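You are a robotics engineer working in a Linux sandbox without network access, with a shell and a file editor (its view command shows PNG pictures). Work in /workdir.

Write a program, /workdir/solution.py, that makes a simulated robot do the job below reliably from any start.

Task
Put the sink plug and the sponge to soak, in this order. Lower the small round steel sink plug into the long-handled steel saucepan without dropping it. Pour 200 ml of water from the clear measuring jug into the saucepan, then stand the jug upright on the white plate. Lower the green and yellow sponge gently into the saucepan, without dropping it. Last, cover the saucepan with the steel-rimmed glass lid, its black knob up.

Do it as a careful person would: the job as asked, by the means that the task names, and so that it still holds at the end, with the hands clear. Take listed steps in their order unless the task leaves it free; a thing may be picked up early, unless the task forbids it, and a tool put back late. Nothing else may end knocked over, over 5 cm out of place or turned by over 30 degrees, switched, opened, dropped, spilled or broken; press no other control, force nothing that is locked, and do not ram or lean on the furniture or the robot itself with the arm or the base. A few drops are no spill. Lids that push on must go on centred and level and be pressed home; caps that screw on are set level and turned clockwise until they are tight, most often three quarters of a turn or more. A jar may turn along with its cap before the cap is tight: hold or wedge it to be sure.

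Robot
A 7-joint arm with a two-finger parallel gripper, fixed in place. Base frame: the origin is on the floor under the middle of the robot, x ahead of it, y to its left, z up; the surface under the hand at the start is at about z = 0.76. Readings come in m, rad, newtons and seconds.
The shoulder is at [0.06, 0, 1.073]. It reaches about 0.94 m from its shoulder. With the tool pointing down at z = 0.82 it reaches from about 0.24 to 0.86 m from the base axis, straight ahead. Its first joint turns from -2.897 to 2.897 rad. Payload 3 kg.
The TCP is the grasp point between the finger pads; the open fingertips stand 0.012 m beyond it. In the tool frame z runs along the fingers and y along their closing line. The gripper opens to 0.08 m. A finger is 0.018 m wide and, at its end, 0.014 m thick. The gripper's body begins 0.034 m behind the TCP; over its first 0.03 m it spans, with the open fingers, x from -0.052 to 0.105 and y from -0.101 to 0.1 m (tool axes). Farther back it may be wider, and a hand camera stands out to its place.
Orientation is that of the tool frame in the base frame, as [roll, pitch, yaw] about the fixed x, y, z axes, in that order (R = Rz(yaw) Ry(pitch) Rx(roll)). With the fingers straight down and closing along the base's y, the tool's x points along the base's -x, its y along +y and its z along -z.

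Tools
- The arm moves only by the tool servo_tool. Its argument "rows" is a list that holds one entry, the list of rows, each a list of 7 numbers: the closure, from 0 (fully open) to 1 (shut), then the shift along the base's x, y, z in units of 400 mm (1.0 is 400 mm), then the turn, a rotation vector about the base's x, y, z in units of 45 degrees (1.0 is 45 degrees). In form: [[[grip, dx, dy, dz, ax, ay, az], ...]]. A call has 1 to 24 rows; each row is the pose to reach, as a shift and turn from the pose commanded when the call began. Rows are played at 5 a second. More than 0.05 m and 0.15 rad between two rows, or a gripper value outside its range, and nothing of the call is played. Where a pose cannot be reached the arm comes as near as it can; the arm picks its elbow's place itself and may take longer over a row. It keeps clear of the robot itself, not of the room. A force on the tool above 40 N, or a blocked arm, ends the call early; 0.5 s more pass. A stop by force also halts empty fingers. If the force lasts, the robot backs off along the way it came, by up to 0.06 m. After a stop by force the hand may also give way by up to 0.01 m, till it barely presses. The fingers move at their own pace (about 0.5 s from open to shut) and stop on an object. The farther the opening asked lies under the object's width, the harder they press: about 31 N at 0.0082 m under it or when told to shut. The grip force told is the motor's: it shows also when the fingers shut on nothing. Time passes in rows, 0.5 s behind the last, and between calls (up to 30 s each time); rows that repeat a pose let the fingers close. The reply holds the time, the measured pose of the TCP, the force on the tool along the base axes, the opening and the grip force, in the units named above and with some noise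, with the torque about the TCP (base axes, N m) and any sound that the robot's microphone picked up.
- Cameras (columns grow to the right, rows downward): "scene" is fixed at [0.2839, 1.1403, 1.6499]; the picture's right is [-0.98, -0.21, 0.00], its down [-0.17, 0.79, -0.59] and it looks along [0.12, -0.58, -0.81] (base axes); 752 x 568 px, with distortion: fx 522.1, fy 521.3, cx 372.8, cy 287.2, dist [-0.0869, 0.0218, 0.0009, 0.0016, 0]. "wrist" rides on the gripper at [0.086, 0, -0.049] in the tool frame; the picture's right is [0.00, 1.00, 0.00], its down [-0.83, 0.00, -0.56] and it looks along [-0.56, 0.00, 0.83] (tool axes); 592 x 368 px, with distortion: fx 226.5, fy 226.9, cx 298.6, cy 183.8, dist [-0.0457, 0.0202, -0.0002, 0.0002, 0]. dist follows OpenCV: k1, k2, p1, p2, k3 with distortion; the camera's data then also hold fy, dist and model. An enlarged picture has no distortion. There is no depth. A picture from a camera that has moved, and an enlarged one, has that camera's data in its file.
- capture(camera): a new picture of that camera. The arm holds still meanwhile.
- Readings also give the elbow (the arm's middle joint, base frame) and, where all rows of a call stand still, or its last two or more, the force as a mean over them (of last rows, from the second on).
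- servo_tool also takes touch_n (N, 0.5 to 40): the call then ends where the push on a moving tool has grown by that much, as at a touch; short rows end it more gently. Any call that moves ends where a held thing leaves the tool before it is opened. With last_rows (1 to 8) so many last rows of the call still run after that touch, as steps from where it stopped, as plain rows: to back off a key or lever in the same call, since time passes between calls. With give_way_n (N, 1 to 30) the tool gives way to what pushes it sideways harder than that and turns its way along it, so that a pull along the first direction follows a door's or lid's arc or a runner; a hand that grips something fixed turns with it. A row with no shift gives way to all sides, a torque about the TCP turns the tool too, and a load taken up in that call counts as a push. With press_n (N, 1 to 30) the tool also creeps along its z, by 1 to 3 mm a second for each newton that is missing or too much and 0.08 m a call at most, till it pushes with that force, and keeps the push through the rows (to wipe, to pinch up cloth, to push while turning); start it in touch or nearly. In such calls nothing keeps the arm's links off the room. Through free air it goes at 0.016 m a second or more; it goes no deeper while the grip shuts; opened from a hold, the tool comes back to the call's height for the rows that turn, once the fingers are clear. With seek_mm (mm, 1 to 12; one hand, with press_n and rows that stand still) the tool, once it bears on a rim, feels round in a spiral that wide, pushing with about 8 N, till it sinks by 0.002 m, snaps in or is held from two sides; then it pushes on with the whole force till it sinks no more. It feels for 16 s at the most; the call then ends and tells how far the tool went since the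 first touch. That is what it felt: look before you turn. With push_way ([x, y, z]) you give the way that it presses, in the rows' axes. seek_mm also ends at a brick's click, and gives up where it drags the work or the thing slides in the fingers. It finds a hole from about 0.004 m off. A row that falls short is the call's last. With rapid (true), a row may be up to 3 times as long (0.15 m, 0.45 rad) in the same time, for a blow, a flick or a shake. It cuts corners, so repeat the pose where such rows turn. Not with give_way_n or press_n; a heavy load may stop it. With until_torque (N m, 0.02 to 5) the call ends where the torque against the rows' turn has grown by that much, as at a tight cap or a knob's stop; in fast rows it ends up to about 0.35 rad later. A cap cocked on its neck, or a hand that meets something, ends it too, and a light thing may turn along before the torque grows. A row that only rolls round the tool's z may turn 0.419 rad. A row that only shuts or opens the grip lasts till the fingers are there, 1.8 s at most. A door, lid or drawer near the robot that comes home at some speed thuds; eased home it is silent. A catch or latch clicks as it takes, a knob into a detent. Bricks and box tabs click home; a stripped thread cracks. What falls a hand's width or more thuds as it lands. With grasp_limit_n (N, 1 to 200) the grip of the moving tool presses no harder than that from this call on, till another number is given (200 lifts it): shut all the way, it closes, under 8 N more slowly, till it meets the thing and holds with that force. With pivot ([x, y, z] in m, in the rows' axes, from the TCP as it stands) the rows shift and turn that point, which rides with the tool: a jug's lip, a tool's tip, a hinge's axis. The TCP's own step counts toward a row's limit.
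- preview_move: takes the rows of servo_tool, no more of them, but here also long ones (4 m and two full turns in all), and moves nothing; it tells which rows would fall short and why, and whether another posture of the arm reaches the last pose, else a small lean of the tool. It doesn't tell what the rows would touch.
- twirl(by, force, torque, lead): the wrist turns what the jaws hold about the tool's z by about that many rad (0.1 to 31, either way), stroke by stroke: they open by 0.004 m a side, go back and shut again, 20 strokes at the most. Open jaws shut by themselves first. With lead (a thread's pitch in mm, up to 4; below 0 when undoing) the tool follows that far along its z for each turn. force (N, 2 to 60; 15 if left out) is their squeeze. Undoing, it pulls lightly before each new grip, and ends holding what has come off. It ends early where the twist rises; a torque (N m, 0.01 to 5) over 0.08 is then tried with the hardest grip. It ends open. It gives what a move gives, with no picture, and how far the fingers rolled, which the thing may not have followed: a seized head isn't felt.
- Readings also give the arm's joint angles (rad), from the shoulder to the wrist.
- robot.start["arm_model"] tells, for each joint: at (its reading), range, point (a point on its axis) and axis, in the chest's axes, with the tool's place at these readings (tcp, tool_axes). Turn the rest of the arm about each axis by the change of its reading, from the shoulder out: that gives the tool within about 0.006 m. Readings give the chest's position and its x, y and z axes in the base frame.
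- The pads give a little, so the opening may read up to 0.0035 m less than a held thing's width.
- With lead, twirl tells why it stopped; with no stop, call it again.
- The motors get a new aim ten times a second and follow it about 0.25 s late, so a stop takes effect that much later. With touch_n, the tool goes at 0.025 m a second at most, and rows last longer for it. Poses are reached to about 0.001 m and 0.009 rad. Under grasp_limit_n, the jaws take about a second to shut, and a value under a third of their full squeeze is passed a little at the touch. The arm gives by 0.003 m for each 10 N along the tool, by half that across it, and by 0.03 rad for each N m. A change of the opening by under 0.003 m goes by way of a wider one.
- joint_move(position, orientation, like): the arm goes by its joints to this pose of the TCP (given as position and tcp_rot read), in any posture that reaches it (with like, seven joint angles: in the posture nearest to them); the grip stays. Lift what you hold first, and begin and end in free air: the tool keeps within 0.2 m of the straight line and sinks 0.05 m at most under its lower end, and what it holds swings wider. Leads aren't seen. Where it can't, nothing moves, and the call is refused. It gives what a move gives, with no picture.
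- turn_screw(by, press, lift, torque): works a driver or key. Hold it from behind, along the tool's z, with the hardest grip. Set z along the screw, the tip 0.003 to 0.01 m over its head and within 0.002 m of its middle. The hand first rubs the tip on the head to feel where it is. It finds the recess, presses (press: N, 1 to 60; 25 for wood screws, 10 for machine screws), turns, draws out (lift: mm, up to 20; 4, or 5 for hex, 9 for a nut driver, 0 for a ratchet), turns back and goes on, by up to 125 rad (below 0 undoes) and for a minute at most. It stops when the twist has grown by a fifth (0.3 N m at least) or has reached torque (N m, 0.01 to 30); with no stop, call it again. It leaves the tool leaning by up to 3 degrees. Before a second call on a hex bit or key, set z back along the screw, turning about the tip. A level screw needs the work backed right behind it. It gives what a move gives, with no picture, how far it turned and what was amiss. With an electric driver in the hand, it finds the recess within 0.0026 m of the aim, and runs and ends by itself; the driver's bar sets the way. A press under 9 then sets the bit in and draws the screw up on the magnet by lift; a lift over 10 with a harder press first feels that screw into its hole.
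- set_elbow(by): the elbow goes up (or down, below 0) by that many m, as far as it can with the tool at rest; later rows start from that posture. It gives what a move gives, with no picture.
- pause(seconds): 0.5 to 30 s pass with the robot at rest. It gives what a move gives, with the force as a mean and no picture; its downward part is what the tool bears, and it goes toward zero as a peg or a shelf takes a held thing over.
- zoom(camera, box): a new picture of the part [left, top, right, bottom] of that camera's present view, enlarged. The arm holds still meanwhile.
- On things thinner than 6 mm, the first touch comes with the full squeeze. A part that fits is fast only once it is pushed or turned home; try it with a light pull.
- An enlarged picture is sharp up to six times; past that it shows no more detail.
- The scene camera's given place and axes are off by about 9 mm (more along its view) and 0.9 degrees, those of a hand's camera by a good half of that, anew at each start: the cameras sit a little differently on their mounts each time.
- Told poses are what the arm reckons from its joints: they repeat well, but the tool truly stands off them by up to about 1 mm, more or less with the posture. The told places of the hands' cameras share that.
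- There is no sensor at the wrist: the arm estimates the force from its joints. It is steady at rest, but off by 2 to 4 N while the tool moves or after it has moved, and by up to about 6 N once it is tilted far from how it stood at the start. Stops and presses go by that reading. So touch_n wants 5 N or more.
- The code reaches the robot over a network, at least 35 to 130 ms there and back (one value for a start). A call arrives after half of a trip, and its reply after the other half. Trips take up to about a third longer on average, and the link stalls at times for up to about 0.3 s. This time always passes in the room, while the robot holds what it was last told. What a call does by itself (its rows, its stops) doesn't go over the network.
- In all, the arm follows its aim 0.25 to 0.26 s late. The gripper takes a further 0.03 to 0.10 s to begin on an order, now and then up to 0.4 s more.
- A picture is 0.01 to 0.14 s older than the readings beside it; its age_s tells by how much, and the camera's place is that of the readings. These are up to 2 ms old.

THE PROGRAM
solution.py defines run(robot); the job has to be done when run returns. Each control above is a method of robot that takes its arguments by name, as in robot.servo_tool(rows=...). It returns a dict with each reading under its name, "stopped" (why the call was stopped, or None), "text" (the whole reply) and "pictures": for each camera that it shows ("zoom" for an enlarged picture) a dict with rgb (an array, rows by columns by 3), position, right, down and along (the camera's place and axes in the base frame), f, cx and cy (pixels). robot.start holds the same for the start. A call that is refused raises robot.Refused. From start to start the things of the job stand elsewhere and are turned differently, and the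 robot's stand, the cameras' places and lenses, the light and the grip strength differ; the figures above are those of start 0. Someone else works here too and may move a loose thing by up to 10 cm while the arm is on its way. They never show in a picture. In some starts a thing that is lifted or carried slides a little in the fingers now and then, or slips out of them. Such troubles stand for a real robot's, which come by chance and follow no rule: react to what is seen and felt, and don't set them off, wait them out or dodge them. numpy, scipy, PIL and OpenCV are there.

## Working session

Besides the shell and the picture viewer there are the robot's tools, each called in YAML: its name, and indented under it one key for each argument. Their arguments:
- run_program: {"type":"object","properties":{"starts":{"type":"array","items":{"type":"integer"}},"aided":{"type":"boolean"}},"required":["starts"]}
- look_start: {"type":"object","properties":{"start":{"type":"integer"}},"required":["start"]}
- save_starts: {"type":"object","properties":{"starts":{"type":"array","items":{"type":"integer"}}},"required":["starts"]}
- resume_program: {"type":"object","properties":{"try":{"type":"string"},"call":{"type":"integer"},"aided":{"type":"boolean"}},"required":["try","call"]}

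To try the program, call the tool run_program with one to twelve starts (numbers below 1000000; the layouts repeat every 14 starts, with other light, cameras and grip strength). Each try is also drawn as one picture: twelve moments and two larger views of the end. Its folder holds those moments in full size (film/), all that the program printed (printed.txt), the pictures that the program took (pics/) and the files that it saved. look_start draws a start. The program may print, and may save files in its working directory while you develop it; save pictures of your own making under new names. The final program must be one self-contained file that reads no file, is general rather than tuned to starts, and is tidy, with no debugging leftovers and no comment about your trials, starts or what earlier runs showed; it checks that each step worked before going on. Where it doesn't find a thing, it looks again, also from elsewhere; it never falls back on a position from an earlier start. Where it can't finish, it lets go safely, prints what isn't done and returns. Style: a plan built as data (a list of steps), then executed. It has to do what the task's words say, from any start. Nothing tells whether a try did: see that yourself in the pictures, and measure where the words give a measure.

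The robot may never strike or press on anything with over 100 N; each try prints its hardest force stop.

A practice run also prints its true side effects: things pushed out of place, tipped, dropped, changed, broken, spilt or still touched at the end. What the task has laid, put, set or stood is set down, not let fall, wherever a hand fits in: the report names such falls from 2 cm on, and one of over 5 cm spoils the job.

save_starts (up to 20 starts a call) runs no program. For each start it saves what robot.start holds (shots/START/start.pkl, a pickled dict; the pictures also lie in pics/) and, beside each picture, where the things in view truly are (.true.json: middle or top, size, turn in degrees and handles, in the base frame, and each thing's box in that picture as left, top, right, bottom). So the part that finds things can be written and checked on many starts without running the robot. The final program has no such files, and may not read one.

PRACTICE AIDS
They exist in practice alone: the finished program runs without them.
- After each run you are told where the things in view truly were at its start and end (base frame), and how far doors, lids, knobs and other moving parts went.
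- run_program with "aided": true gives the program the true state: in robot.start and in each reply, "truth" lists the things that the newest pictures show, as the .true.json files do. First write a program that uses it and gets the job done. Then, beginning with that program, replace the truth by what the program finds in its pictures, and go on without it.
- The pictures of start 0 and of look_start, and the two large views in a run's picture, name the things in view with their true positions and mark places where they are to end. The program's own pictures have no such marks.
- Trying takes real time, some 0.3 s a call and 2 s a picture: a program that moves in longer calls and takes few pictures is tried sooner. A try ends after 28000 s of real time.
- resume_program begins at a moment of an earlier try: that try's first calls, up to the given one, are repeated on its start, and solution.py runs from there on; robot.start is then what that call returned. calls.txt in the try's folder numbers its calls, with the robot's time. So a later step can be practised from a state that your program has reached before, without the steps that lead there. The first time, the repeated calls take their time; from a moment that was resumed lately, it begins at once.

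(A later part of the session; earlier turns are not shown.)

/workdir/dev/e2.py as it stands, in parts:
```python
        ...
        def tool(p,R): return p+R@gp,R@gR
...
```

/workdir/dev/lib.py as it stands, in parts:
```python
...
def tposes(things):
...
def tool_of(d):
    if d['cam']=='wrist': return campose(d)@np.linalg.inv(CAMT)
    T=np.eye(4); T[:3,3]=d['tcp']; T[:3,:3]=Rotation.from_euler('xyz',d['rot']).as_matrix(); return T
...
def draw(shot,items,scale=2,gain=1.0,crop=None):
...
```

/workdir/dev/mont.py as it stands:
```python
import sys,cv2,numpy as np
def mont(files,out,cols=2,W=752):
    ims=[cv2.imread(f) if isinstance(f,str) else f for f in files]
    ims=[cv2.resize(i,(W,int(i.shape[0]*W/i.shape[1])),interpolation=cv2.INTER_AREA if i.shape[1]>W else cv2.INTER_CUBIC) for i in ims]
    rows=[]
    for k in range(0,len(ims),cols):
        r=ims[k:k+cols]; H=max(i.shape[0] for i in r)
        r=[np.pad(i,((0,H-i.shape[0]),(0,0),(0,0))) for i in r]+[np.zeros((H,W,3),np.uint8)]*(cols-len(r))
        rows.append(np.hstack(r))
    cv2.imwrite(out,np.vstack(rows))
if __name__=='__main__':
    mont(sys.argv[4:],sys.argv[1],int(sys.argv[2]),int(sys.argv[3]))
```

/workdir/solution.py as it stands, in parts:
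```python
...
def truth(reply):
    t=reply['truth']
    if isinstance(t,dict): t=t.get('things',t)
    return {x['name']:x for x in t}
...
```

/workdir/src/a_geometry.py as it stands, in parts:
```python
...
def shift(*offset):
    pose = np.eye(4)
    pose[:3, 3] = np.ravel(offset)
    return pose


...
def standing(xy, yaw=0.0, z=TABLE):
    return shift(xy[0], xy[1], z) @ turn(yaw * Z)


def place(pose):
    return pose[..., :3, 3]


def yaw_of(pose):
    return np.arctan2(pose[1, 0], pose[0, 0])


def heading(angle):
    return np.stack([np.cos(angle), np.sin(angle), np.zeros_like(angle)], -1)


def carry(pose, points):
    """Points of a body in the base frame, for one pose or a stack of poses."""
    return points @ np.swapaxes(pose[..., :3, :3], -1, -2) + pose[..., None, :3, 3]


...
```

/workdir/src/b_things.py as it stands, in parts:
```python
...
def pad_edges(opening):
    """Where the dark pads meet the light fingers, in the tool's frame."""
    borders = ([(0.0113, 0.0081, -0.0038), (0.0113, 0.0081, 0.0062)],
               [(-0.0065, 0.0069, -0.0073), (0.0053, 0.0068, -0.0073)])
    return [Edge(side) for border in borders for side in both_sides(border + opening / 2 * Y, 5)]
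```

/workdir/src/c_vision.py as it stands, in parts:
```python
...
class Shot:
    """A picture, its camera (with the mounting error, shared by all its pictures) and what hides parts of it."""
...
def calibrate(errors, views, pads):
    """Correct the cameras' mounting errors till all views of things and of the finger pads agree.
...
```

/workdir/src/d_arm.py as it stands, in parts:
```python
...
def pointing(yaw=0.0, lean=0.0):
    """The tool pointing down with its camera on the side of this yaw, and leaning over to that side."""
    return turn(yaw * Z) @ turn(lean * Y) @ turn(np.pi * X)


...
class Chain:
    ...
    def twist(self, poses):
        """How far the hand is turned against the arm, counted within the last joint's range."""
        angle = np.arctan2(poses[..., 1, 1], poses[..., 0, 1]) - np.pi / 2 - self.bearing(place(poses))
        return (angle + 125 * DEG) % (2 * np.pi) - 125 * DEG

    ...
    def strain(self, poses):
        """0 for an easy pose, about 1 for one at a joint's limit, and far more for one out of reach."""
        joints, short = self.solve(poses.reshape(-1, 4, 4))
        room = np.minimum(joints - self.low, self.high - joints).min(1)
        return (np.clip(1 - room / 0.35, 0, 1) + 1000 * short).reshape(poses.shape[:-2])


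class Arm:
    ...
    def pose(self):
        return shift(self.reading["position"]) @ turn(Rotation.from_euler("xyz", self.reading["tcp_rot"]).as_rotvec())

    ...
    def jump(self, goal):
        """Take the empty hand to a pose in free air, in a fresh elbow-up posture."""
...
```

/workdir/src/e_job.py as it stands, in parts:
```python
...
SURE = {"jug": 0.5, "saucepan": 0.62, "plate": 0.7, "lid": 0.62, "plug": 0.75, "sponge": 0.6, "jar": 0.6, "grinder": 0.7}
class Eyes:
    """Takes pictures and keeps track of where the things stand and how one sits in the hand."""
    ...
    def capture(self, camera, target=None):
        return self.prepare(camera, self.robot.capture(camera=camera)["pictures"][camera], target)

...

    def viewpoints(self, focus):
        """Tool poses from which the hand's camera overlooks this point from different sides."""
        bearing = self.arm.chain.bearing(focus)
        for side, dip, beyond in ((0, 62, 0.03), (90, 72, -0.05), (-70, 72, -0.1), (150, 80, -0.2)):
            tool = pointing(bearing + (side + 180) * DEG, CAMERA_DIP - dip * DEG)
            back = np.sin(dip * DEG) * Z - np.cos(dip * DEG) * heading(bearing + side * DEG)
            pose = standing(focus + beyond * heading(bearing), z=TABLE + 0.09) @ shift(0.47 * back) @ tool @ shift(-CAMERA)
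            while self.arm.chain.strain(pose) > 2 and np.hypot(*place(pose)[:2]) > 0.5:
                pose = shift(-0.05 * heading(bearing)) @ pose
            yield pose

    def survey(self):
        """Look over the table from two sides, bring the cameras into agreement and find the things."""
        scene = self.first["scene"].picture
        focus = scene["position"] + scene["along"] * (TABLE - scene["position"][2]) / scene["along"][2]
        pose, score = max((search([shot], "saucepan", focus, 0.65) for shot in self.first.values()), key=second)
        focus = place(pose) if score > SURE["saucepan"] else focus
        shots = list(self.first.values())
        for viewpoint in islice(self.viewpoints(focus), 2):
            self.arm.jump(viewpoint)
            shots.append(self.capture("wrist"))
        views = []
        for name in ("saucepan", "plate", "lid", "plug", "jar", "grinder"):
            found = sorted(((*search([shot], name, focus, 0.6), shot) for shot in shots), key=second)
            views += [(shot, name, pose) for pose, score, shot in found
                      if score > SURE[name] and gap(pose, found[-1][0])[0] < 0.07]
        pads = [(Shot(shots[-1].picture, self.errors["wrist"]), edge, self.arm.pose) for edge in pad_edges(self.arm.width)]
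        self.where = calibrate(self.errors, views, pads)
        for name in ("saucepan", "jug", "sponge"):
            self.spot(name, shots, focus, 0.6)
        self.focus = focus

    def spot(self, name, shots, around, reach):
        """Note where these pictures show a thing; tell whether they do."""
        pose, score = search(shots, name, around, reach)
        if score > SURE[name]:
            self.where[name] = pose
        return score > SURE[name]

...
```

```bash
cd /workdir && cat > dev/hook.py <<'E'


# ======== development hook
import pickle, time, traceback
_run = run
_NAMES={'saucepan':'saucepan','plate':'side plate','lid':'saucepan lid','plug':'plug','sponge':'sponge','jug':'measuring jug','jar':'storage jar lid'}
class _Spy:
    def __init__(s,r): s.r=r; s.start=r.start; s.Refused=r.Refused; s.log=open('log.txt','w'); s.truth={}; s.n=0; s.t0=time.time(); s.shots=[]
    def w(s,*a): print(*a,file=s.log,flush=True)
    def __getattr__(s,name):
        def f(**kw):
            try: r=getattr(s.r,name)(**kw)
            except s.Refused as e: s.w('REFUSED',name,e); raise
            s.n+=1
            if name in('capture','zoom'):
                for t in r.get('truth') or []: s.truth[t['name']]=t
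            else:
                extra=[l for l in r['text'].split('\n') if any(k in l for k in('reach','sound','heard','thud','clink'))]
                s.w(f"  #{s.n} {name} n={len(kw['rows'][0]) if 'rows' in kw else ''} t={r['t']} p={r['position']} rot={r['tcp_rot']} F={r['contact_force']} w={r['grip_width']} {r['finger_force']} q={np.round(r['joint angles'],2).tolist()}",r['stopped'] or '',*extra)
            return r
        return f
def _fmt(v):
    if isinstance(v,np.ndarray) and v.shape==(4,4): return f"<{np.round(place(v),4).tolist()} yaw {yaw_of(v)/DEG:.1f} tilt {np.arccos(np.clip(v[2,2],-1,1))/DEG:.1f}>"
    if isinstance(v,tuple): return '('+', '.join(map(_fmt,v))+')'
    if isinstance(v,(float,np.floating)): return f"{v:.3f}"
    return str(v) if isinstance(v,(str,int,bool,np.bool_,np.integer,type(None))) else '.'
def run(robot):
    spy=_Spy(robot)
    def wrap(cls,name,after=None):
        old=getattr(cls,name)
        def new(self,*a,**k):
            try: r=old(self,*a,**k)
            except Setback as e: spy.w('SETBACK in',name,e); raise
            spy.w(name,_fmt(a),'->',_fmt(r),after(self,a,r) if after else '',f'[{time.time()-spy.t0:.0f}s]'); return r
        setattr(cls,name,new)
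    def tr(name,pose):
        t=spy.truth.get(_NAMES.get(name))
        if not t or pose is None: return ''
        c=carry(pose,np.array([[{'saucepan':.083,'jug':.0153}.get(name,0),0,{'saucepan':.0485}.get(name,SHAPES[name].height/2)]]))[0]
        return f"err {np.round((c-t['centre'])*1000,1).tolist()} true yaw {t.get('yaw')} tilt {t.get('tilt')}"
    global search
    _search=search
    def search(shots,name,*a,**k):
        r=_search(shots,name,*a,**k); spy.w('   search',name,[getattr(s,'id',-1) for s in shots],_fmt(r),tr(name,r[0])); return r
    _prep=Eyes.prepare
    def prep(self,camera,picture,target=None):
        s=_prep(self,camera,picture,target); s.id=len(spy.shots); d=dict(picture); rd=self.arm.reading
        d.update(cam=camera,tag=str(target),tcp=rd['position'],rot=rd['tcp_rot'],q=rd['joint angles'],width=rd['grip_width'],truth=list(spy.truth.values()),clear=np.packbits(s.clear>0),err=s.error,held=self.held,seat=self.seat,where=dict(self.where),call=spy.n); spy.shots.append(d); spy.w('   shot',s.id,camera,target); return s
    Eyes.prepare=prep
    wrap(Eyes,'sight_held',lambda s,a,r:_fmt(s.arm.pose@s.seat)+' grip '+_fmt(np.linalg.inv(s.seat))+' '+tr(s.held,s.arm.pose@s.seat))
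    wrap(Eyes,'survey',lambda s,a,r:str({k:np.round(v*1000,1).tolist() for k,v in s.errors.items()})+' '.join(n+' '+tr(n,p) for n,p in s.where.items()))
    for n in('read_level','read_tilt'): wrap(Eyes,n)
    wrap(Job,'choose',lambda s,a,r:f"cost {a[1][r]:.2f} twist {s.arm.chain.twist(np.array(a[0][r][0]))/DEG:.0f}")
    for n in [n for n in vars(Job) if n.startswith(('put_','pour','stand_','pick','recover','check_','take_')) and n not in('pours','check_hold')]: wrap(Job,n)
    try: _run(spy)
    except Exception: spy.w(traceback.format_exc()); print(traceback.format_exc()[-600:])
    finally: pickle.dump(spy.shots,open('shots.pkl','wb'))
E
cat src/*.py dev/hook.py > solution.py
```

```text
(no output)
```

run_program:
  starts: [8]
  aided: true

```text
start 8: the program ran to its end; ended at 31 s after 15 calls; force stops 0; side effects: run sink drain1 plug is still touched; picture: runs/009_start8/film.png
truly, at the start (base frame, m): plug middle [0.348, -0.471, 0.773], turned 23.0 degrees; saucepan middle [0.6, -0.433, 0.809], turned -90.0 degrees; measuring jug middle [0.62, -0.175, 0.832], turned -90.0 degrees; side plate middle [0.811, -0.235, 0.77], turned 92.0 degrees; sponge middle [0.314, -0.225, 0.776]; saucepan lid middle [0.352, -0.754, 0.789], turned 4.0 degrees; storage jar lid middle [0.615, -0.005, 0.894], turned -78.0 degrees
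truly, at the end (base frame, m): plug middle [0.347, -0.472, 0.939], turned 23.0 degrees; saucepan middle [0.6, -0.433, 0.809], turned -90.0 degrees; measuring jug middle [0.62, -0.175, 0.832], turned -90.0 degrees; side plate middle [0.811, -0.235, 0.77], turned 92.0 degrees; sponge middle [0.314, -0.225, 0.776]; saucepan lid middle [0.352, -0.754, 0.789], turned 4.0 degrees; big grinder jar lid middle [0.621, -0.696, 0.78], turned -70.0 degrees
  File "solution.py", line 1051, in new
    try: r=old(self,*a,**k)
           ~~~^^^^^^^^^^^^^
  File "solution.py", line 907, in put_plug
    index = self.bring("saucepan", dips, {"saucepan": 1})
  File "solution.py", line 883, in bring
    index = self.choose(options, self.cost(options, arm.width + 0.02, ignore, carry(eyes.seat, bulk(eyes.held))))
  File "solution.py", line 1051, in new
    try: r=old(self,*a,**k)
           ~~~^^^^^^^^^^^^^
  File "solution.py", line 816, in choose
    raise Setback("there is no safe way for the hand")
<run_path>.Setback: there is no safe way for the hand
```

```bash
cd /workdir && grep -v "^   search\|^   shot" runs/009_start8/log.txt | cut -c1-420 | head -40; grep "^   search" runs/009_start8/log.txt | cut -c1-170
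```

```text
  #1 joint_move n= t=3.0 p=[0.5301, -0.2929, 1.2074] rot=[-3.136, -0.11, 2.583] F=[-2.3, -2.4, 0.0] w=0.08 0.0 q=[-0.36, 0.05, -0.2, 1.64, 0.0, 1.57, -0.0] 
  #3 joint_move n= t=6.0 p=[0.5399, -0.3904, 1.2257] rot=[-3.14, -0.285, -2.124] F=[-0.1, 0.2, -1.0] w=0.08 0.1 q=[-0.55, 0.18, -0.05, 1.47, -0.28, 1.48, -1.59] 
survey () -> None {'wrist': [-0.2, -3.6, -6.6, 2.2, 0.2, -6.0], 'scene': [-2.0, -2.8, -19.8, 12.7, 6.6, -15.0]}saucepan err [1.7, 1.5, -0.5] true yaw -90.0 tilt 0 plate err [-0.3, 3.7, 0.0] true yaw 92.0 tilt 0 lid err [4.8, 0.2, 0.0] true yaw 4.0 tilt 0 plug err [2.0, -0.6, 0.5] true yaw 23.0 tilt 0 jar err [-3.0, 1.5, -63.5] true yaw -78.0 tilt 0 grinder  jug err [-1.3, 1.1, 0.5] true yaw -90.0 tilt 0 sponge err [-
choose (., .) -> 66 cost 0.00 twist 98 [36s]
  #7 joint_move n= t=22.7 p=[0.3496, -0.4722, 1.0004] rot=[-3.138, 0.002, -2.445] F=[0.6, -0.5, -0.9] w=0.08 0.1 q=[-0.91, 0.1, -0.11, 2.14, 0.02, 0.9, -1.73] 
  #10 servo_tool n=7 t=24.9 p=[0.3482, -0.471, 0.8253] rot=[3.137, -0.005, -2.444] F=[1.0, -0.7, 0.5] w=0.044 0.1 q=[-0.99, 0.42, -0.03, 2.21, 0.01, 0.51, -1.72] 
  #13 servo_tool n=3 t=27.2 p=[0.3479, -0.4707, 0.786] rot=[-3.14, 0.002, -2.443] F=[0.1, -1.0, 0.8] w=0.044 0.0 q=[-1.0, 0.52, -0.02, 2.19, 0.02, 0.43, -1.74] 
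  #14 servo_tool n=3 t=28.6 p=[0.3479, -0.4707, 0.786] rot=[-3.14, 0.002, -2.443] F=[0.0, -1.0, 1.1] w=0.0198 42.9 q=[-1.0, 0.52, -0.02, 2.19, 0.02, 0.43, -1.74] 
  #15 servo_tool n=11 t=31.3 p=[0.3478, -0.4714, 0.9517] rot=[-3.14, 0.002, -2.443] F=[0.4, -0.1, -1.9] w=0.0198 43.0 q=[-0.99, 0.17, -0.03, 2.19, 0.01, 0.79, -1.73] 
pick (plug, ., .) -> None  [49s]
SETBACK in choose there is no safe way for the hand
SETBACK in put_plug there is no safe way for the hand
Traceback (most recent call last):
  File "solution.py", line 1074, in run
    try: _run(spy)
         ~~~~^^^^^
  File "solution.py", line 1019, in run
    step()
    ~~~~^^
  File "solution.py", line 1051, in new
    try: r=old(self,*a,**k)
           ~~~^^^^^^^^^^^^^
  File "solution.py", line 907, in put_plug
    index = self.bring("saucepan", dips, {"saucepan": 1})
  File "solution.py", line 883, in bring
    index = self.choose(options, self.cost(options, arm.width + 0.02, ignore, carry(eyes.seat, bulk(eyes.held))))
  File "solution.py", line 1051, in new
    try: r=old(self,*a,**k)
           ~~~^^^^^^^^^^^^^
  File "solution.py", line 816, in choose
    raise Setback("there is no safe way for the hand")
<run_path>.Setback: there is no safe way for the hand

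   search saucepan [0] (<[0.6053, -0.3482, 0.76] yaw -90.5 tilt 0.0>, 0.768) 
   search saucepan [1] (<[0.6236, -0.3515, 0.76] yaw -89.2 tilt 0.0>, 0.815) 
   search saucepan [0] (<[0.6053, -0.3482, 0.76] yaw -90.5 tilt 0.0>, 0.768) err [4.5, 1.8, -0.5] true yaw -90.0 tilt 0
   search saucepan [1] (<[0.6255, -0.3525, 0.76] yaw -89.8 tilt 0.0>, 0.729) err [25.8, -2.5, -0.5] true yaw -90.0 tilt 0
   search saucepan [2] (<[0.6069, -0.3529, 0.76] yaw -90.4 tilt 0.0>, 0.882) err [6.4, -2.9, -0.5] true yaw -90.0 tilt 0
   search saucepan [3] (<[0.6051, -0.3432, 0.76] yaw -90.4 tilt 0.0>, 0.950) err [4.5, 6.8, -0.5] true yaw -90.0 tilt 0
   search plate [0] (<[0.8174, -0.232, 0.76] yaw -0.0 tilt 0.0>, 0.963) err [6.4, 3.0, 0.0] true yaw 92.0 tilt 0
   search plate [1] (<[0.827, -0.2391, 0.76] yaw 5.4 tilt 0.0>, 0.655) err [16.0, -4.1, 0.0] true yaw 92.0 tilt 0
   search plate [2] (<[0.8154, -0.2356, 0.76] yaw -0.0 tilt 0.0>, 0.906) err [4.4, -0.6, 0.0] true yaw 92.0 tilt 0
   search plate [3] (<[0.8118, -0.2293, 0.76] yaw -0.0 tilt 0.0>, 0.976) err [0.8, 5.7, 0.0] true yaw 92.0 tilt 0
   search lid [0] (<[0.3609, -0.7486, 0.76] yaw 0.2 tilt 0.0>, 0.880) err [8.9, 5.4, 0.0] true yaw 4.0 tilt 0
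   search lid [1] (<[0.384, -0.7431, 0.76] yaw 9.8 tilt 0.0>, 0.711) err [32.0, 10.9, 0.0] true yaw 4.0 tilt 0
   search lid [2] (<[0.363, -0.7502, 0.76] yaw 9.3 tilt 0.0>, 0.804) err [11.0, 3.8, 0.0] true yaw 4.0 tilt 0
   search lid [3] (<[0.61, -0.7088, 0.76] yaw 0.0 tilt 0.0>, 0.301) err [258.0, 45.2, 0.0] true yaw 4.0 tilt 0
   search plug [0] (<[0.3563, -0.4685, 0.76] yaw -0.0 tilt 0.0>, 0.968) err [8.3, 2.5, 0.5] true yaw 23.0 tilt 0
   search plug [1] (<[0.3822, -0.4685, 0.76] yaw -0.0 tilt 0.0>, 0.948) err [34.2, 2.5, 0.5] true yaw 23.0 tilt 0
   search plug [2] (<[0.3572, -0.4716, 0.76] yaw 0.0 tilt 0.0>, 0.966) err [9.2, -0.6, 0.5] true yaw 23.0 tilt 0
   search plug [3] (<[0.3541, -0.4653, 0.76] yaw -0.0 tilt 0.0>, 0.969) err [6.1, 5.7, 0.5] true yaw 23.0 tilt 0
   search jar [0] (<[0.6188, -0.0056, 0.76] yaw -0.0 tilt 0.0>, 0.927) err [3.8, -0.6, -63.5] true yaw -78.0 tilt 0
   search jar [1] (<[0.6438, -0.0195, 0.76] yaw -0.7 tilt 0.0>, 0.893) err [28.8, -14.5, -63.5] true yaw -78.0 tilt 0
   search jar [2] (<[0.6184, -0.0095, 0.76] yaw 0.0 tilt 0.0>, 0.892) err [3.4, -4.5, -63.5] true yaw -78.0 tilt 0
   search jar [3] (<[0.6169, -0.0014, 0.76] yaw 0.0 tilt 0.0>, 0.759) err [1.9, 3.6, -63.5] true yaw -78.0 tilt 0
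   search grinder [0] (<[0.6611, -0.2582, 0.76] yaw 0.0 tilt 0.0>, 0.965) 
   search grinder [1] (<[0.8644, -0.4921, 0.76] yaw -12.0 tilt 0.0>, 0.939) 
   search grinder [2] (<[0.8525, -0.4985, 0.76] yaw 0.0 tilt 0.0>, 0.910) 
   search grinder [3] (<[0.8484, -0.4919, 0.76] yaw 0.0 tilt 0.0>, 0.947) 
   search saucepan [0, 1, 2, 3] (<[0.6014, -0.3485, 0.76] yaw -89.8 tilt 0.0>, 0.856) err [1.7, 1.5, -0.5] true yaw -90.0 tilt 0
   search jug [0, 1, 2, 3] (<[0.6185, -0.1586, 0.76] yaw -89.3 tilt 0.0>, 0.702) err [-1.3, 1.1, 0.5] true yaw -90.0 tilt 0
   search sponge [0, 1, 2, 3] (<[0.314, -0.226, 0.76] yaw 77.0 tilt 0.0>, 0.869) err [-0.0, -1.0, 0.0] true yaw None tilt None
   search plug [4, 5] (<[0.3495, -0.472, 0.76] yaw 0.0 tilt 0.0>, 0.962) err [1.5, -1.0, 0.5] true yaw 23.0 tilt 0
   search plug [6, 7] (<[0.3486, -0.471, 0.76] yaw -0.0 tilt 0.0>, 0.880) err [0.6, -0.0, 0.5] true yaw 23.0 tilt 0
   search plug [8, 9] (<[0.3478, -0.4712, 0.76] yaw -0.0 tilt 0.0>, 0.952) err [-0.2, -0.2, 0.5] true yaw 23.0 tilt 0
```

```bash
cd /workdir && python - <<'E'
p='/workdir/src/e_job.py'; s=open(p).read()
a=s.index("    def viewpoints"); b=s.index("    def spot")
s=s[:a]+'''    def viewpoints(self, focus):
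        """Tool poses from which the hand's camera overlooks this point from different sides."""
        bearing = self.arm.chain.bearing(focus)
        for facing, dip, ahead, aside in ((0, 65, -0.22, 0), (-60, 68, -0.14, 0.22), (80, 68, -0.08, -0.24), (150, 85, -0.1, 0)):
            pose = (standing(focus, bearing) @ shift(ahead, aside, 0.5)
                    @ pointing((facing + 180) * DEG, CAMERA_DIP - dip * DEG) @ shift(-CAMERA))
            while self.arm.chain.strain(pose) > 2 and np.hypot(*place(pose)[:2]) > 0.5:
                pose = shift(-0.05 * heading(self.arm.chain.bearing(place(pose)))) @ pose
            yield pose

    def survey(self):
        """Look over the table from three sides, bring the cameras into agreement and find the things."""
        scene, shots = self.first["scene"].picture, list(self.first.values())
        middle = scene["position"] + scene["along"] * (TABLE - scene["position"][2]) / scene["along"][2]
        pose, score = max((search([shot], "saucepan", middle, 0.65) for shot in shots), key=second)
        self.focus = place(pose) if score > SURE["saucepan"] else middle
        pads, views = [], []
        for viewpoint in islice(self.viewpoints(self.focus), 3):
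            self.arm.jump(viewpoint)
            shots.append(self.capture("wrist"))
            pads += product([Shot(shots[-1].picture, self.errors["wrist"])], pad_edges(self.arm.width), [self.arm.pose])
        for name in ("saucepan", "plate", "lid", "plug", "jar", "grinder"):
            found = [(shot, *search([shot], name, self.focus, 0.6)) for shot in shots]
            found = [(shot, name, pose) for shot, pose, score in found if score > SURE[name]]
            views += max(([view for view in found if gap(view[2], pose)[0] < 0.06] for *_, pose in found), key=len, default=[])
        calibrate(self.errors, views, pads)
        for name in SHAPES:
            self.spot(name, shots, self.focus, 0.6)

'''+s[b:]
open(p,'w').write(s)
E
cat src/*.py dev/hook.py > solution.py; cat > dev/lg.sh <<'E'
#!/bin/bash
grep -v "^   shot" runs/$1/log.txt | sed -n '/^survey/,$p' | sed 's/ q=\[[^]]*\]//; s/servo_tool/st/; s/ true yaw/ ty/g; s/, /,/g' | cut -c1-${2:-200}
E
chmod +x dev/lg.sh
```

```text
(no output)
```

run_program:
  starts: [8]
  aided: true

```text
start 8: the program ran to its end; ended at 147 s after 90 calls; force stops 0; side effects: none; picture: runs/010_start8/film.png
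truly, at the start (base frame, m): plug middle [0.348, -0.471, 0.773], turned 23.0 degrees; saucepan middle [0.6, -0.433, 0.809], turned -90.0 degrees; measuring jug middle [0.62, -0.175, 0.832], turned -90.0 degrees; side plate middle [0.811, -0.235, 0.77], turned 92.0 degrees; sponge middle [0.314, -0.225, 0.776]; saucepan lid middle [0.352, -0.754, 0.789], turned 4.0 degrees; storage jar lid middle [0.615, -0.005, 0.894], turned -78.0 degrees
truly, at the end (base frame, m): plug middle [0.561, -0.328, 0.778], turned 41.0 degrees; saucepan middle [0.6, -0.433, 0.809], turned -90.0 degrees; measuring jug middle [0.802, -0.248, 0.839], turned -131.0 degrees; side plate middle [0.811, -0.235, 0.77], turned 92.0 degrees; sponge middle [0.314, -0.225, 0.776]; saucepan lid middle [0.352, -0.754, 0.789], turned 4.0 degrees; storage jar lid middle [0.615, -0.005, 0.894], turned -78.0 degrees; storage jar middle [0.615, -0.005, 0.829], turned -78.0 degrees
Traceback (most recent call last):
  File "solution.py", line 1071, in run
    try: _run(spy)
         ~~~~^^^^^
  File "solution.py", line 1016, in run
    step()
    ~~~~^^
  File "solution.py", line 1048, in new
    try: r=old(self,*a,**k)
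           ~~~^^^^^^^^^^^^^
  File "solution.py", line 970, in stand_jug
    eyes.read_level(eyes.find("jug"), 0.012)
                    ~~~~~~~~~^^^^^^^
  File "solution.py", line 719, in find
    raise Setback(f"the {name} is not to be seen")
<run_path>.Setback: the jug is not to be seen
```

```bash
cd /workdir; grep ^survey runs/010_start8/log.txt | sed 's/true yaw [^ ]* tilt [^ ]*//g'; dev/lg.sh 010_start8 | tail -n +2 | head -90
```

```text
survey () -> None {'wrist': [-0.2, -3.1, -7.1, 2.7, -1.9, -1.1], 'scene': [-7.6, -8.0, -21.9, 8.3, 11.4, -8.5]}saucepan err [0.9, 0.6, -0.5]  plate err [0.3, 2.1, 0.0]  lid err [2.5, 0.8, 0.0]  plug err [1.1, -0.0, 0.5]  sponge err [0.6, 0.0, 0.0]  jug err [0.0, 0.7, 0.5]  jar err [-0.6, 1.3, -63.5]  grinder  [39s]
   search plug [5,6] (<[0.3493,-0.4714,0.76] yaw 0.0 tilt 0.0>,0.963) err [1.3,-0.4,0.5] ty 23.0 tilt 0
choose (.,.) -> 66 cost 0.00 twist 98 [53s]
  #9 joint_move n= t=40.0 p=[0.3496,-0.4713,1.0005] rot=[-3.142,0.0,-2.446] F=[0.9,-0.8,-0.7] w=0.08 0.0 
   search plug [7,8] (<[0.3487,-0.4707,0.76] yaw -0.0 tilt 0.0>,0.886) err [0.7,0.3,0.5] ty 23.0 tilt 0
  #12 st n=7 t=42.2 p=[0.3486,-0.4711,0.8253] rot=[3.14,0.0,-2.444] F=[0.4,0.3,0.2] w=0.044 0.0 
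   search plug [9,10] (<[0.3481,-0.4711,0.76] yaw 0.0 tilt 0.0>,0.953) err [0.1,-0.1,0.5] ty 23.0 tilt 0
  #15 st n=3 t=44.7 p=[0.3482,-0.471,0.7865] rot=[-3.141,0.0,-2.444] F=[-0.1,-0.8,0.8] w=0.044 0.0 
  #16 st n=3 t=46.0 p=[0.348,-0.471,0.7865] rot=[-3.141,0.0,-2.444] F=[-0.4,-0.2,0.7] w=0.0198 42.8 
  #17 st n=11 t=48.8 p=[0.3479,-0.4709,0.9508] rot=[-3.141,0.0,-2.444] F=[-0.5,-0.1,-1.4] w=0.0198 44.0 
pick (plug,.,.) -> None  [63s]
choose (.,.) -> 24 cost 0.20 twist 93 [64s]
  #18 st n=10 t=51.4 p=[0.5717,-0.3322,0.9542] rot=[2.863,-0.047,-2.079] F=[-0.7,-2.8,-1.0] w=0.0198 43.3 
   search saucepan [11,12] (<[0.6006,-0.3491,0.76] yaw -88.8 tilt 0.0>,0.803) err [2.3,0.9,-0.5] ty -90.0 tilt 0
  #21 st n=9 t=54.2 p=[0.5713,-0.3329,0.8506] rot=[2.859,-0.053,-2.079] F=[0.3,-1.5,0.8] w=0.0198 42.7 
  #22 st n=20 t=59.1 p=[0.5677,-0.3294,0.8048] rot=[2.862,-0.045,-2.078] F=[-0.7,-3.0,1.5] w=0.0198 43.1 stopped in row 20: the force on the tool changed by as much as was asked; the commanded pose no
  #23 st n=3 t=60.3 p=[0.5676,-0.3294,0.8048] rot=[2.862,-0.045,-2.078] F=[-0.8,-2.5,0.3] w=0.0298 0.0 
  #24 st n=8 t=62.5 p=[0.5709,-0.3325,0.8502] rot=[2.869,-0.052,-2.078] F=[0.4,-1.7,-1.2] w=0.0298 0.1 
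  #25 st n=7 t=64.4 p=[0.5709,-0.3319,0.9996] rot=[2.869,-0.052,-2.078] F=[0.2,-1.1,-1.8] w=0.0298 0.0 
put_plug () -> None  [78s]
   search jug [13,14] (<[0.6201,-0.1587,0.76] yaw -89.3 tilt 0.0>,0.643) err [0.3,1.0,0.5] ty -90.0 tilt 0
read_level (<[0.6201,-0.1587,0.76] yaw -89.3 tilt 0.0>,0.028) -> (310.431,0.460)  [84s]
   search jug [17,18] (<[0.6203,-0.1587,0.76] yaw -89.4 tilt 0.0>,0.644) err [0.4,1.0,0.5] ty -90.0 tilt 0
choose (.,.) -> 0 cost 0.46 twist 113 [86s]
  #32 joint_move n= t=68.1 p=[0.6216,-0.2254,1.0006] rot=[-3.14,0.173,-1.56] F=[-0.3,-0.9,-1.5] w=0.0298 0.0 
   search jug [19,20] (<[0.6201,-0.1591,0.76] yaw -89.6 tilt 0.0>,0.693) err [0.2,0.6,0.5] ty -90.0 tilt 0
  #35 st n=4 t=69.9 p=[0.6199,-0.2333,0.9269] rot=[-3.14,0.174,-1.56] F=[0.3,-0.1,0.2] w=0.0438 0.2 
   search jug [21,22] (<[0.6193,-0.1592,0.76] yaw -90.6 tilt 0.0>,0.620) err [-0.9,0.5,0.5] ty -90.0 tilt 0
  #38 st n=3 t=72.7 p=[0.6182,-0.2267,0.8866] rot=[-3.14,0.175,-1.581] F=[-0.2,-1.1,-0.1] w=0.0438 0.0 
  #39 st n=3 t=74.2 p=[0.6184,-0.2272,0.8868] rot=[-3.14,0.175,-1.583] F=[0.3,-1.7,-0.1] w=0.0218 42.5 
  #40 st n=11 t=77.0 p=[0.6182,-0.217,1.0517] rot=[3.138,0.169,-1.581] F=[0.4,-0.7,-5.9] w=0.0218 43.3 
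pick (jug,.,.) -> None  [98s]
sight_held () -> 0.702 <[0.6198,-0.1503,0.9237] yaw -90.5 tilt 0.8> grip <[0.0679,0.0001,0.1274] yaw -0.2 tilt 169.7> err [0.0,0.1,-0.7] ty -91.0 tilt 1 [101s]
take_jug () -> None  [101s]
choose (.,.) -> 23 cost 0.00 twist 98 [101s]
  #43 st n=18 t=81.4 p=[0.4902,-0.4809,1.0513] rot=[3.129,0.188,-2.274] F=[0.4,-0.6,-5.6] w=0.0217 43.1 
   search saucepan [25,26] (<[0.5997,-0.35,0.76] yaw -89.2 tilt 0.0>,0.706) err [1.0,-0.0,-0.5] ty -90.0 tilt 0
  #46 st n=19 t=86.1 p=[0.516,-0.4503,1.006] rot=[3.128,-0.738,-2.274] F=[0.8,-0.8,-4.6] w=0.0217 43.2 
sight_held () -> 0.717 <[0.4758,-0.4961,0.8755] yaw -129.3 tilt 53.1> grip <[0.0678,0.0002,0.1271] yaw -0.6 tilt 169.1> err [0.5,1.0,-0.8] ty -130.0 tilt 53 [119s]
  #49 st n=16 t=90.1 p=[0.5327,-0.4306,1.011] rot=[-3.128,-0.974,-2.293] F=[0.3,-1.9,-4.2] w=0.0217 43.1 
  #50 pause n= t=93.7 p=[0.5326,-0.4307,1.0111] rot=[-3.128,-0.974,-2.293] F=[0.7,-1.2,-3.1] w=0.0217 43.0 
sight_held () -> 0.676 <[0.4754,-0.4995,0.8991] yaw -130.1 tilt 67.0> grip <[0.0682,-0.0004,0.1261] yaw -0.8 tilt 168.8> err [0.5,1.1,-0.5] ty -132.0 tilt 67 [170s]
read_tilt () -> (1.165,1.170,1.141)  [173s]
  #54 st n=6 t=95.8 p=[0.5376,-0.4237,1.0126] rot=[-3.127,-1.039,-2.293] F=[-0.5,-2.1,-1.9] w=0.0217 42.5 
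  #55 pause n= t=99.4 p=[0.5377,-0.4237,1.0131] rot=[-3.128,-1.037,-2.293] F=[-0.8,-1.8,-2.1] w=0.0217 42.8 
sight_held () -> 0.687 <[0.4755,-0.4976,0.9065] yaw -129.4 tilt 70.5> grip <[0.0682,-0.0005,0.1266] yaw -0.9 tilt 168.9> err [0.4,0.7,-0.8] ty -132.0 tilt 70 [217s]
read_tilt () -> (1.221,1.230,1.034)  [220s]
  #59 st n=2 t=100.7 p=[0.5374,-0.4227,1.0136] rot=[-3.124,-1.047,-2.297] F=[-0.5,-2.4,-2.6] w=0.0217 42.9 
  #60 pause n= t=104.2 p=[0.5373,-0.4228,1.0136] rot=[-3.124,-1.047,-2.297] F=[-0.9,-2.6,-2.5] w=0.0217 43.0 
sight_held () -> 0.673 <[0.4752,-0.4975,0.908] yaw -130.7 tilt 71.0> grip <[0.0683,-0.0004,0.1262] yaw -0.6 tilt 169.0> err [0.1,1.2,0.0] ty -132.0 tilt 71 [259s]
read_tilt () -> (1.227,1.239,1.122)  [262s]
  #64 st n=13 t=107.8 p=[0.4983,-0.4708,1.0168] rot=[-3.14,-0.429,-2.281] F=[1.1,0.1,-2.9] w=0.0217 43.2 
  #65 st n=13 t=111.0 p=[0.4887,-0.4816,1.05] rot=[3.138,0.189,-2.276] F=[0.8,-0.2,-3.8] w=0.0217 43.1 
pour () -> None  [280s]
choose (.,.) -> 23 cost 0.00 twist 71 [280s]
  #66 st n=21 t=115.8 p=[0.767,-0.2842,1.0514] rot=[3.136,0.195,-2.276] F=[0.1,-0.7,-3.3] w=0.0217 42.6 
   search plate [38,39] (<[0.8113,-0.234,0.76] yaw 0.0 tilt 0.0>,0.857) err [0.3,1.0,0.0] ty 92.0 tilt 0
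  #69 st n=8 t=118.2 p=[0.7672,-0.2862,0.9324] rot=[3.128,0.196,-2.279] F=[0.6,0.1,-2.5] w=0.0217 42.2 
sight_held () -> 0.642 <[0.8092,-0.2328,0.8091] yaw -129.7 tilt 1.3> grip <[0.0692,-0.0008,0.1226] yaw -0.6 tilt 168.2> err [0.1,1.0,3.7] ty -130.0 tilt 1 [293s]
  #72 st n=4 t=119.8 p=[0.7657,-0.2862,0.9007] rot=[-3.136,0.203,-2.283] F=[0.9,-0.2,-3.7] w=0.0217 42.9 
  #73 st n=17 t=122.4 p=[0.7668,-0.287,0.8928] rot=[-3.132,0.206,-2.281] F=[0.4,0.1,-2.9] w=0.0217 43.1 stopped in row 10: the force on the tool changed by as much as was asked; the commanded pose now
  #74 st n=12 t=123.9 p=[0.7665,-0.2872,0.8928] rot=[-3.132,0.208,-2.281] F=[0.6,0.3,-2.1] w=0.0217 43.3 stopped in row 5: the force on the tool changed by as much as was asked; the commanded pose now
  #75 st n=3 t=125.3 p=[0.7665,-0.2872,0.8928] rot=[-3.132,0.208,-2.281] F=[0.9,0.1,-0.4] w=0.0547 0.1 
  #76 st n=8 t=127.5 p=[0.763,-0.2903,0.9998] rot=[-3.132,0.208,-2.281] F=[-0.1,-0.6,-2.2] w=0.0547 0.1 
   search jug [42,43] (<[0.812,-0.2352,0.766] yaw -130.3 tilt 0.0>,0.269) err [0.1,1.1,-0.5] ty -131.0 tilt 0
   search jug [42] (<[0.8287,-0.1815,0.766] yaw 160.7 tilt 0.0>,0.335) err [12.3,71.6,-0.5] ty -131.0 tilt 0
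   search jug [43] (<[0.8097,-0.2355,0.766] yaw -130.0 tilt 0.0>,0.251) err [-2.1,0.8,-0.5] ty -131.0 tilt 0
  #79 joint_move n= t=130.8 p=[0.6747,-0.1909,1.1984] rot=[-3.141,-0.16,2.841] F=[0.3,-1.2,-0.7] w=0.0547 0.0 
   search jug [44,45] (<[0.6405,-0.3436,0.76] yaw 134.0 tilt 0.0>,0.371) err [-172.2,-84.6,-6.5] ty -131.0 tilt 0
   search jug [44,45] (<[0.8985,0.2525,0.76] yaw 53.4 tilt 0.0>,0.305) err [105.6,512.7,-6.5] ty -131.0 tilt 0
  #82 joint_move n= t=135.8 p=[0.7591,-0.0539,1.1943] rot=[3.138,-0.213,1.794] F=[-0.5,-1.3,-0.3] w=0.0547 0.0 
   search jug [46,47] (<[0.6421,-0.3392,0.76] yaw 48.1 tilt 0.0>,0.362) err [-149.7,-79.8,-6.5] ty -131.0 tilt 0
   search jug [46,47] (<[0.7828,0.1481,0.76] yaw -86.2 tilt 0.0>,0.314) err [-18.2,380.8,-6.5] ty -131.0 tilt 0
  #85 joint_move n= t=142.5 p=[0.6546,-0.3485,1.1937] rot=[-3.142,-0.21,-2.049] F=[1.1,1.6,-0.8] w=0.0547 0.0 
   search jug [48,49] (<[0.803,-0.1869,0.76] yaw 160.9 tilt 0.0>,0.388) err [-13.4,66.1,-6.5] ty -131.0 tilt 0
   search jug [48,49] (<[0.8941,-0.7963,0.76] yaw -131.5 tilt 0.0>,0.301) err [81.9,-559.8,-6.5] ty -131.0 tilt 0
  #88 joint_move n= t=147.2 p=[0.6811,-0.1666,1.1752] rot=[-3.142,-0.51,-0.825] F=[1.0,1.0,0.6] w=0.0547 0.0 
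   search jug [50,51] (<[0.8089,-0.1881,0.76] yaw 126.6 tilt 0.0>,0.300) err [-2.3,72.1,-6.5] ty -131.0 tilt 0
   search jug [50,51] (<[0.7792,0.1621,0.76] yaw -18.7 tilt 0.0>,0.400) err [-8.3,405.2,-6.5] ty -131.0 tilt 0
SETBACK in stand_jug the jug is not to be seen
Traceback (most recent call last):
  File "solution.py",line 1071,in run
    try: _run(spy)
         ~~~~^^^^^
  File "solution.py",line 1016,in run
    step()
    ~~~~^^
  File "solution.py",line 1048,in new
    try: r=old(self,*a,**k)
           ~~~^^^^^^^^^^^^^
  File "solution.py",line 970,in stand_jug
```

View /workdir/runs/010_start8/film.png

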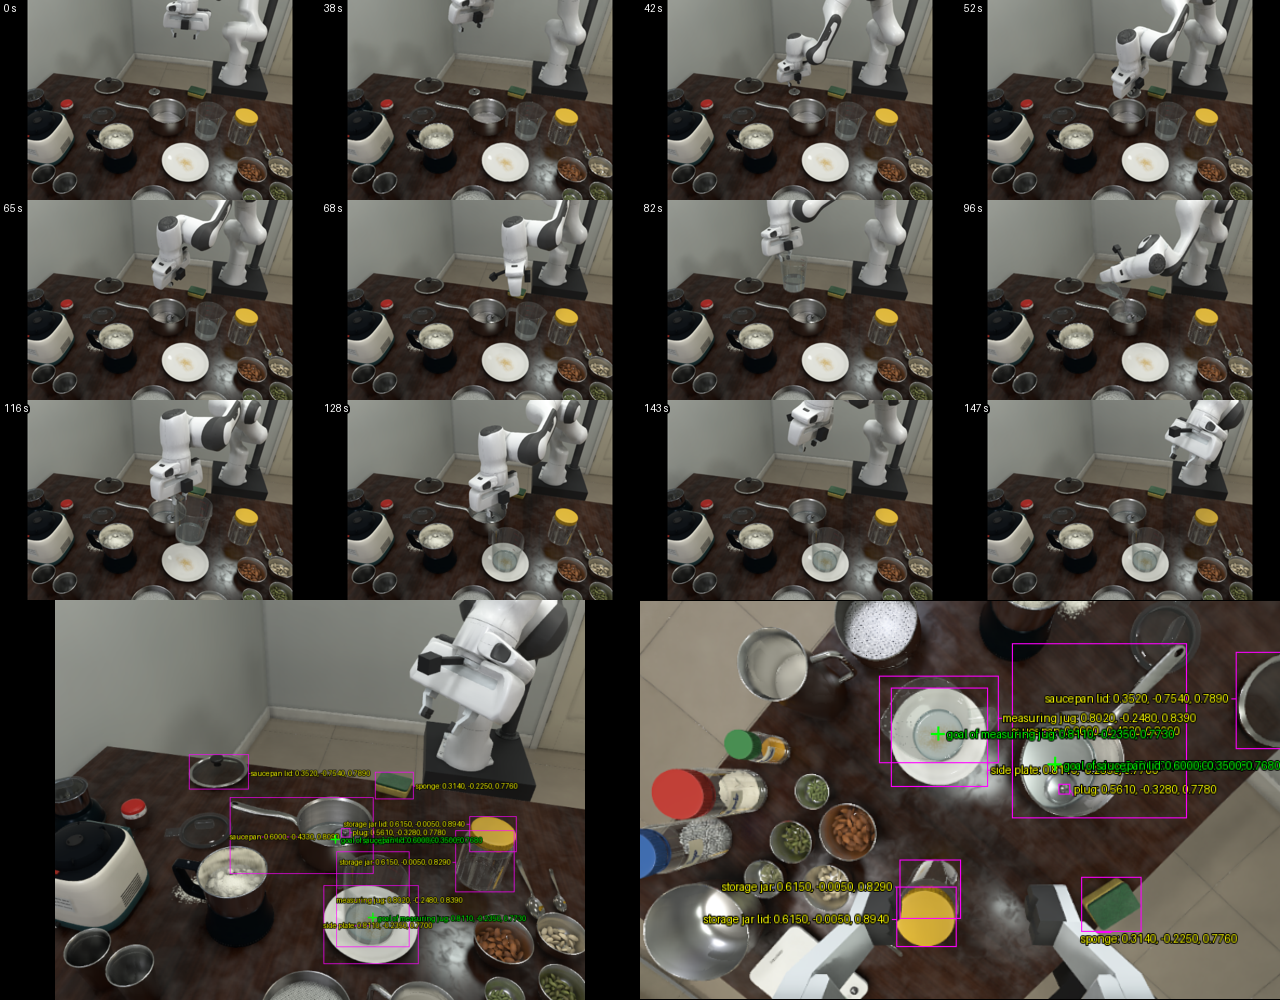

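```bash
cd /workdir && cat >> dev/lib.py <<'E'
def load(run):
    S=pickle.load(open(f'/workdir/runs/{run}/shots.pkl','rb')); out=[]
    for d in S:
        s=Shot(d,d['err']); s.clear=np.unpackbits(d['clear'])[:s.clear.size].reshape(s.clear.shape).astype(np.float32); s.d=d; s.tool=tool_of(d); s.T=tposes(d['truth']); out.append(s)
    return out
E
cat > dev/v.py <<'E'
from lib import *
S=load(sys.argv[1]); ims=[]
for i in sys.argv[4:]:
    s=S[int(i)]; d=s.d; it=[]
    if d['held']==d['tag']=='jug': it=[carry(s.tool@d['seat'],e.points) for e in (JUG_FROM_HAND if d['cam']=='wrist' else JUG_FROM_AFAR)]
    im=draw(s,it,1,min(2,110/d['rgb'].mean()*.8)); cv2.putText(im,f"{i} {d['tag']}",(5,18),0,.6,(0,255,255)); ims.append(im)
mont(ims,'/workdir/view/a.png',int(sys.argv[2]),int(sys.argv[3]))
E
rm -f view/a.png; python dev/v.py 010_start8 4 490 11 13 15 23 27 35 40 42 16 24 36 41
```

```text
(no output)
```

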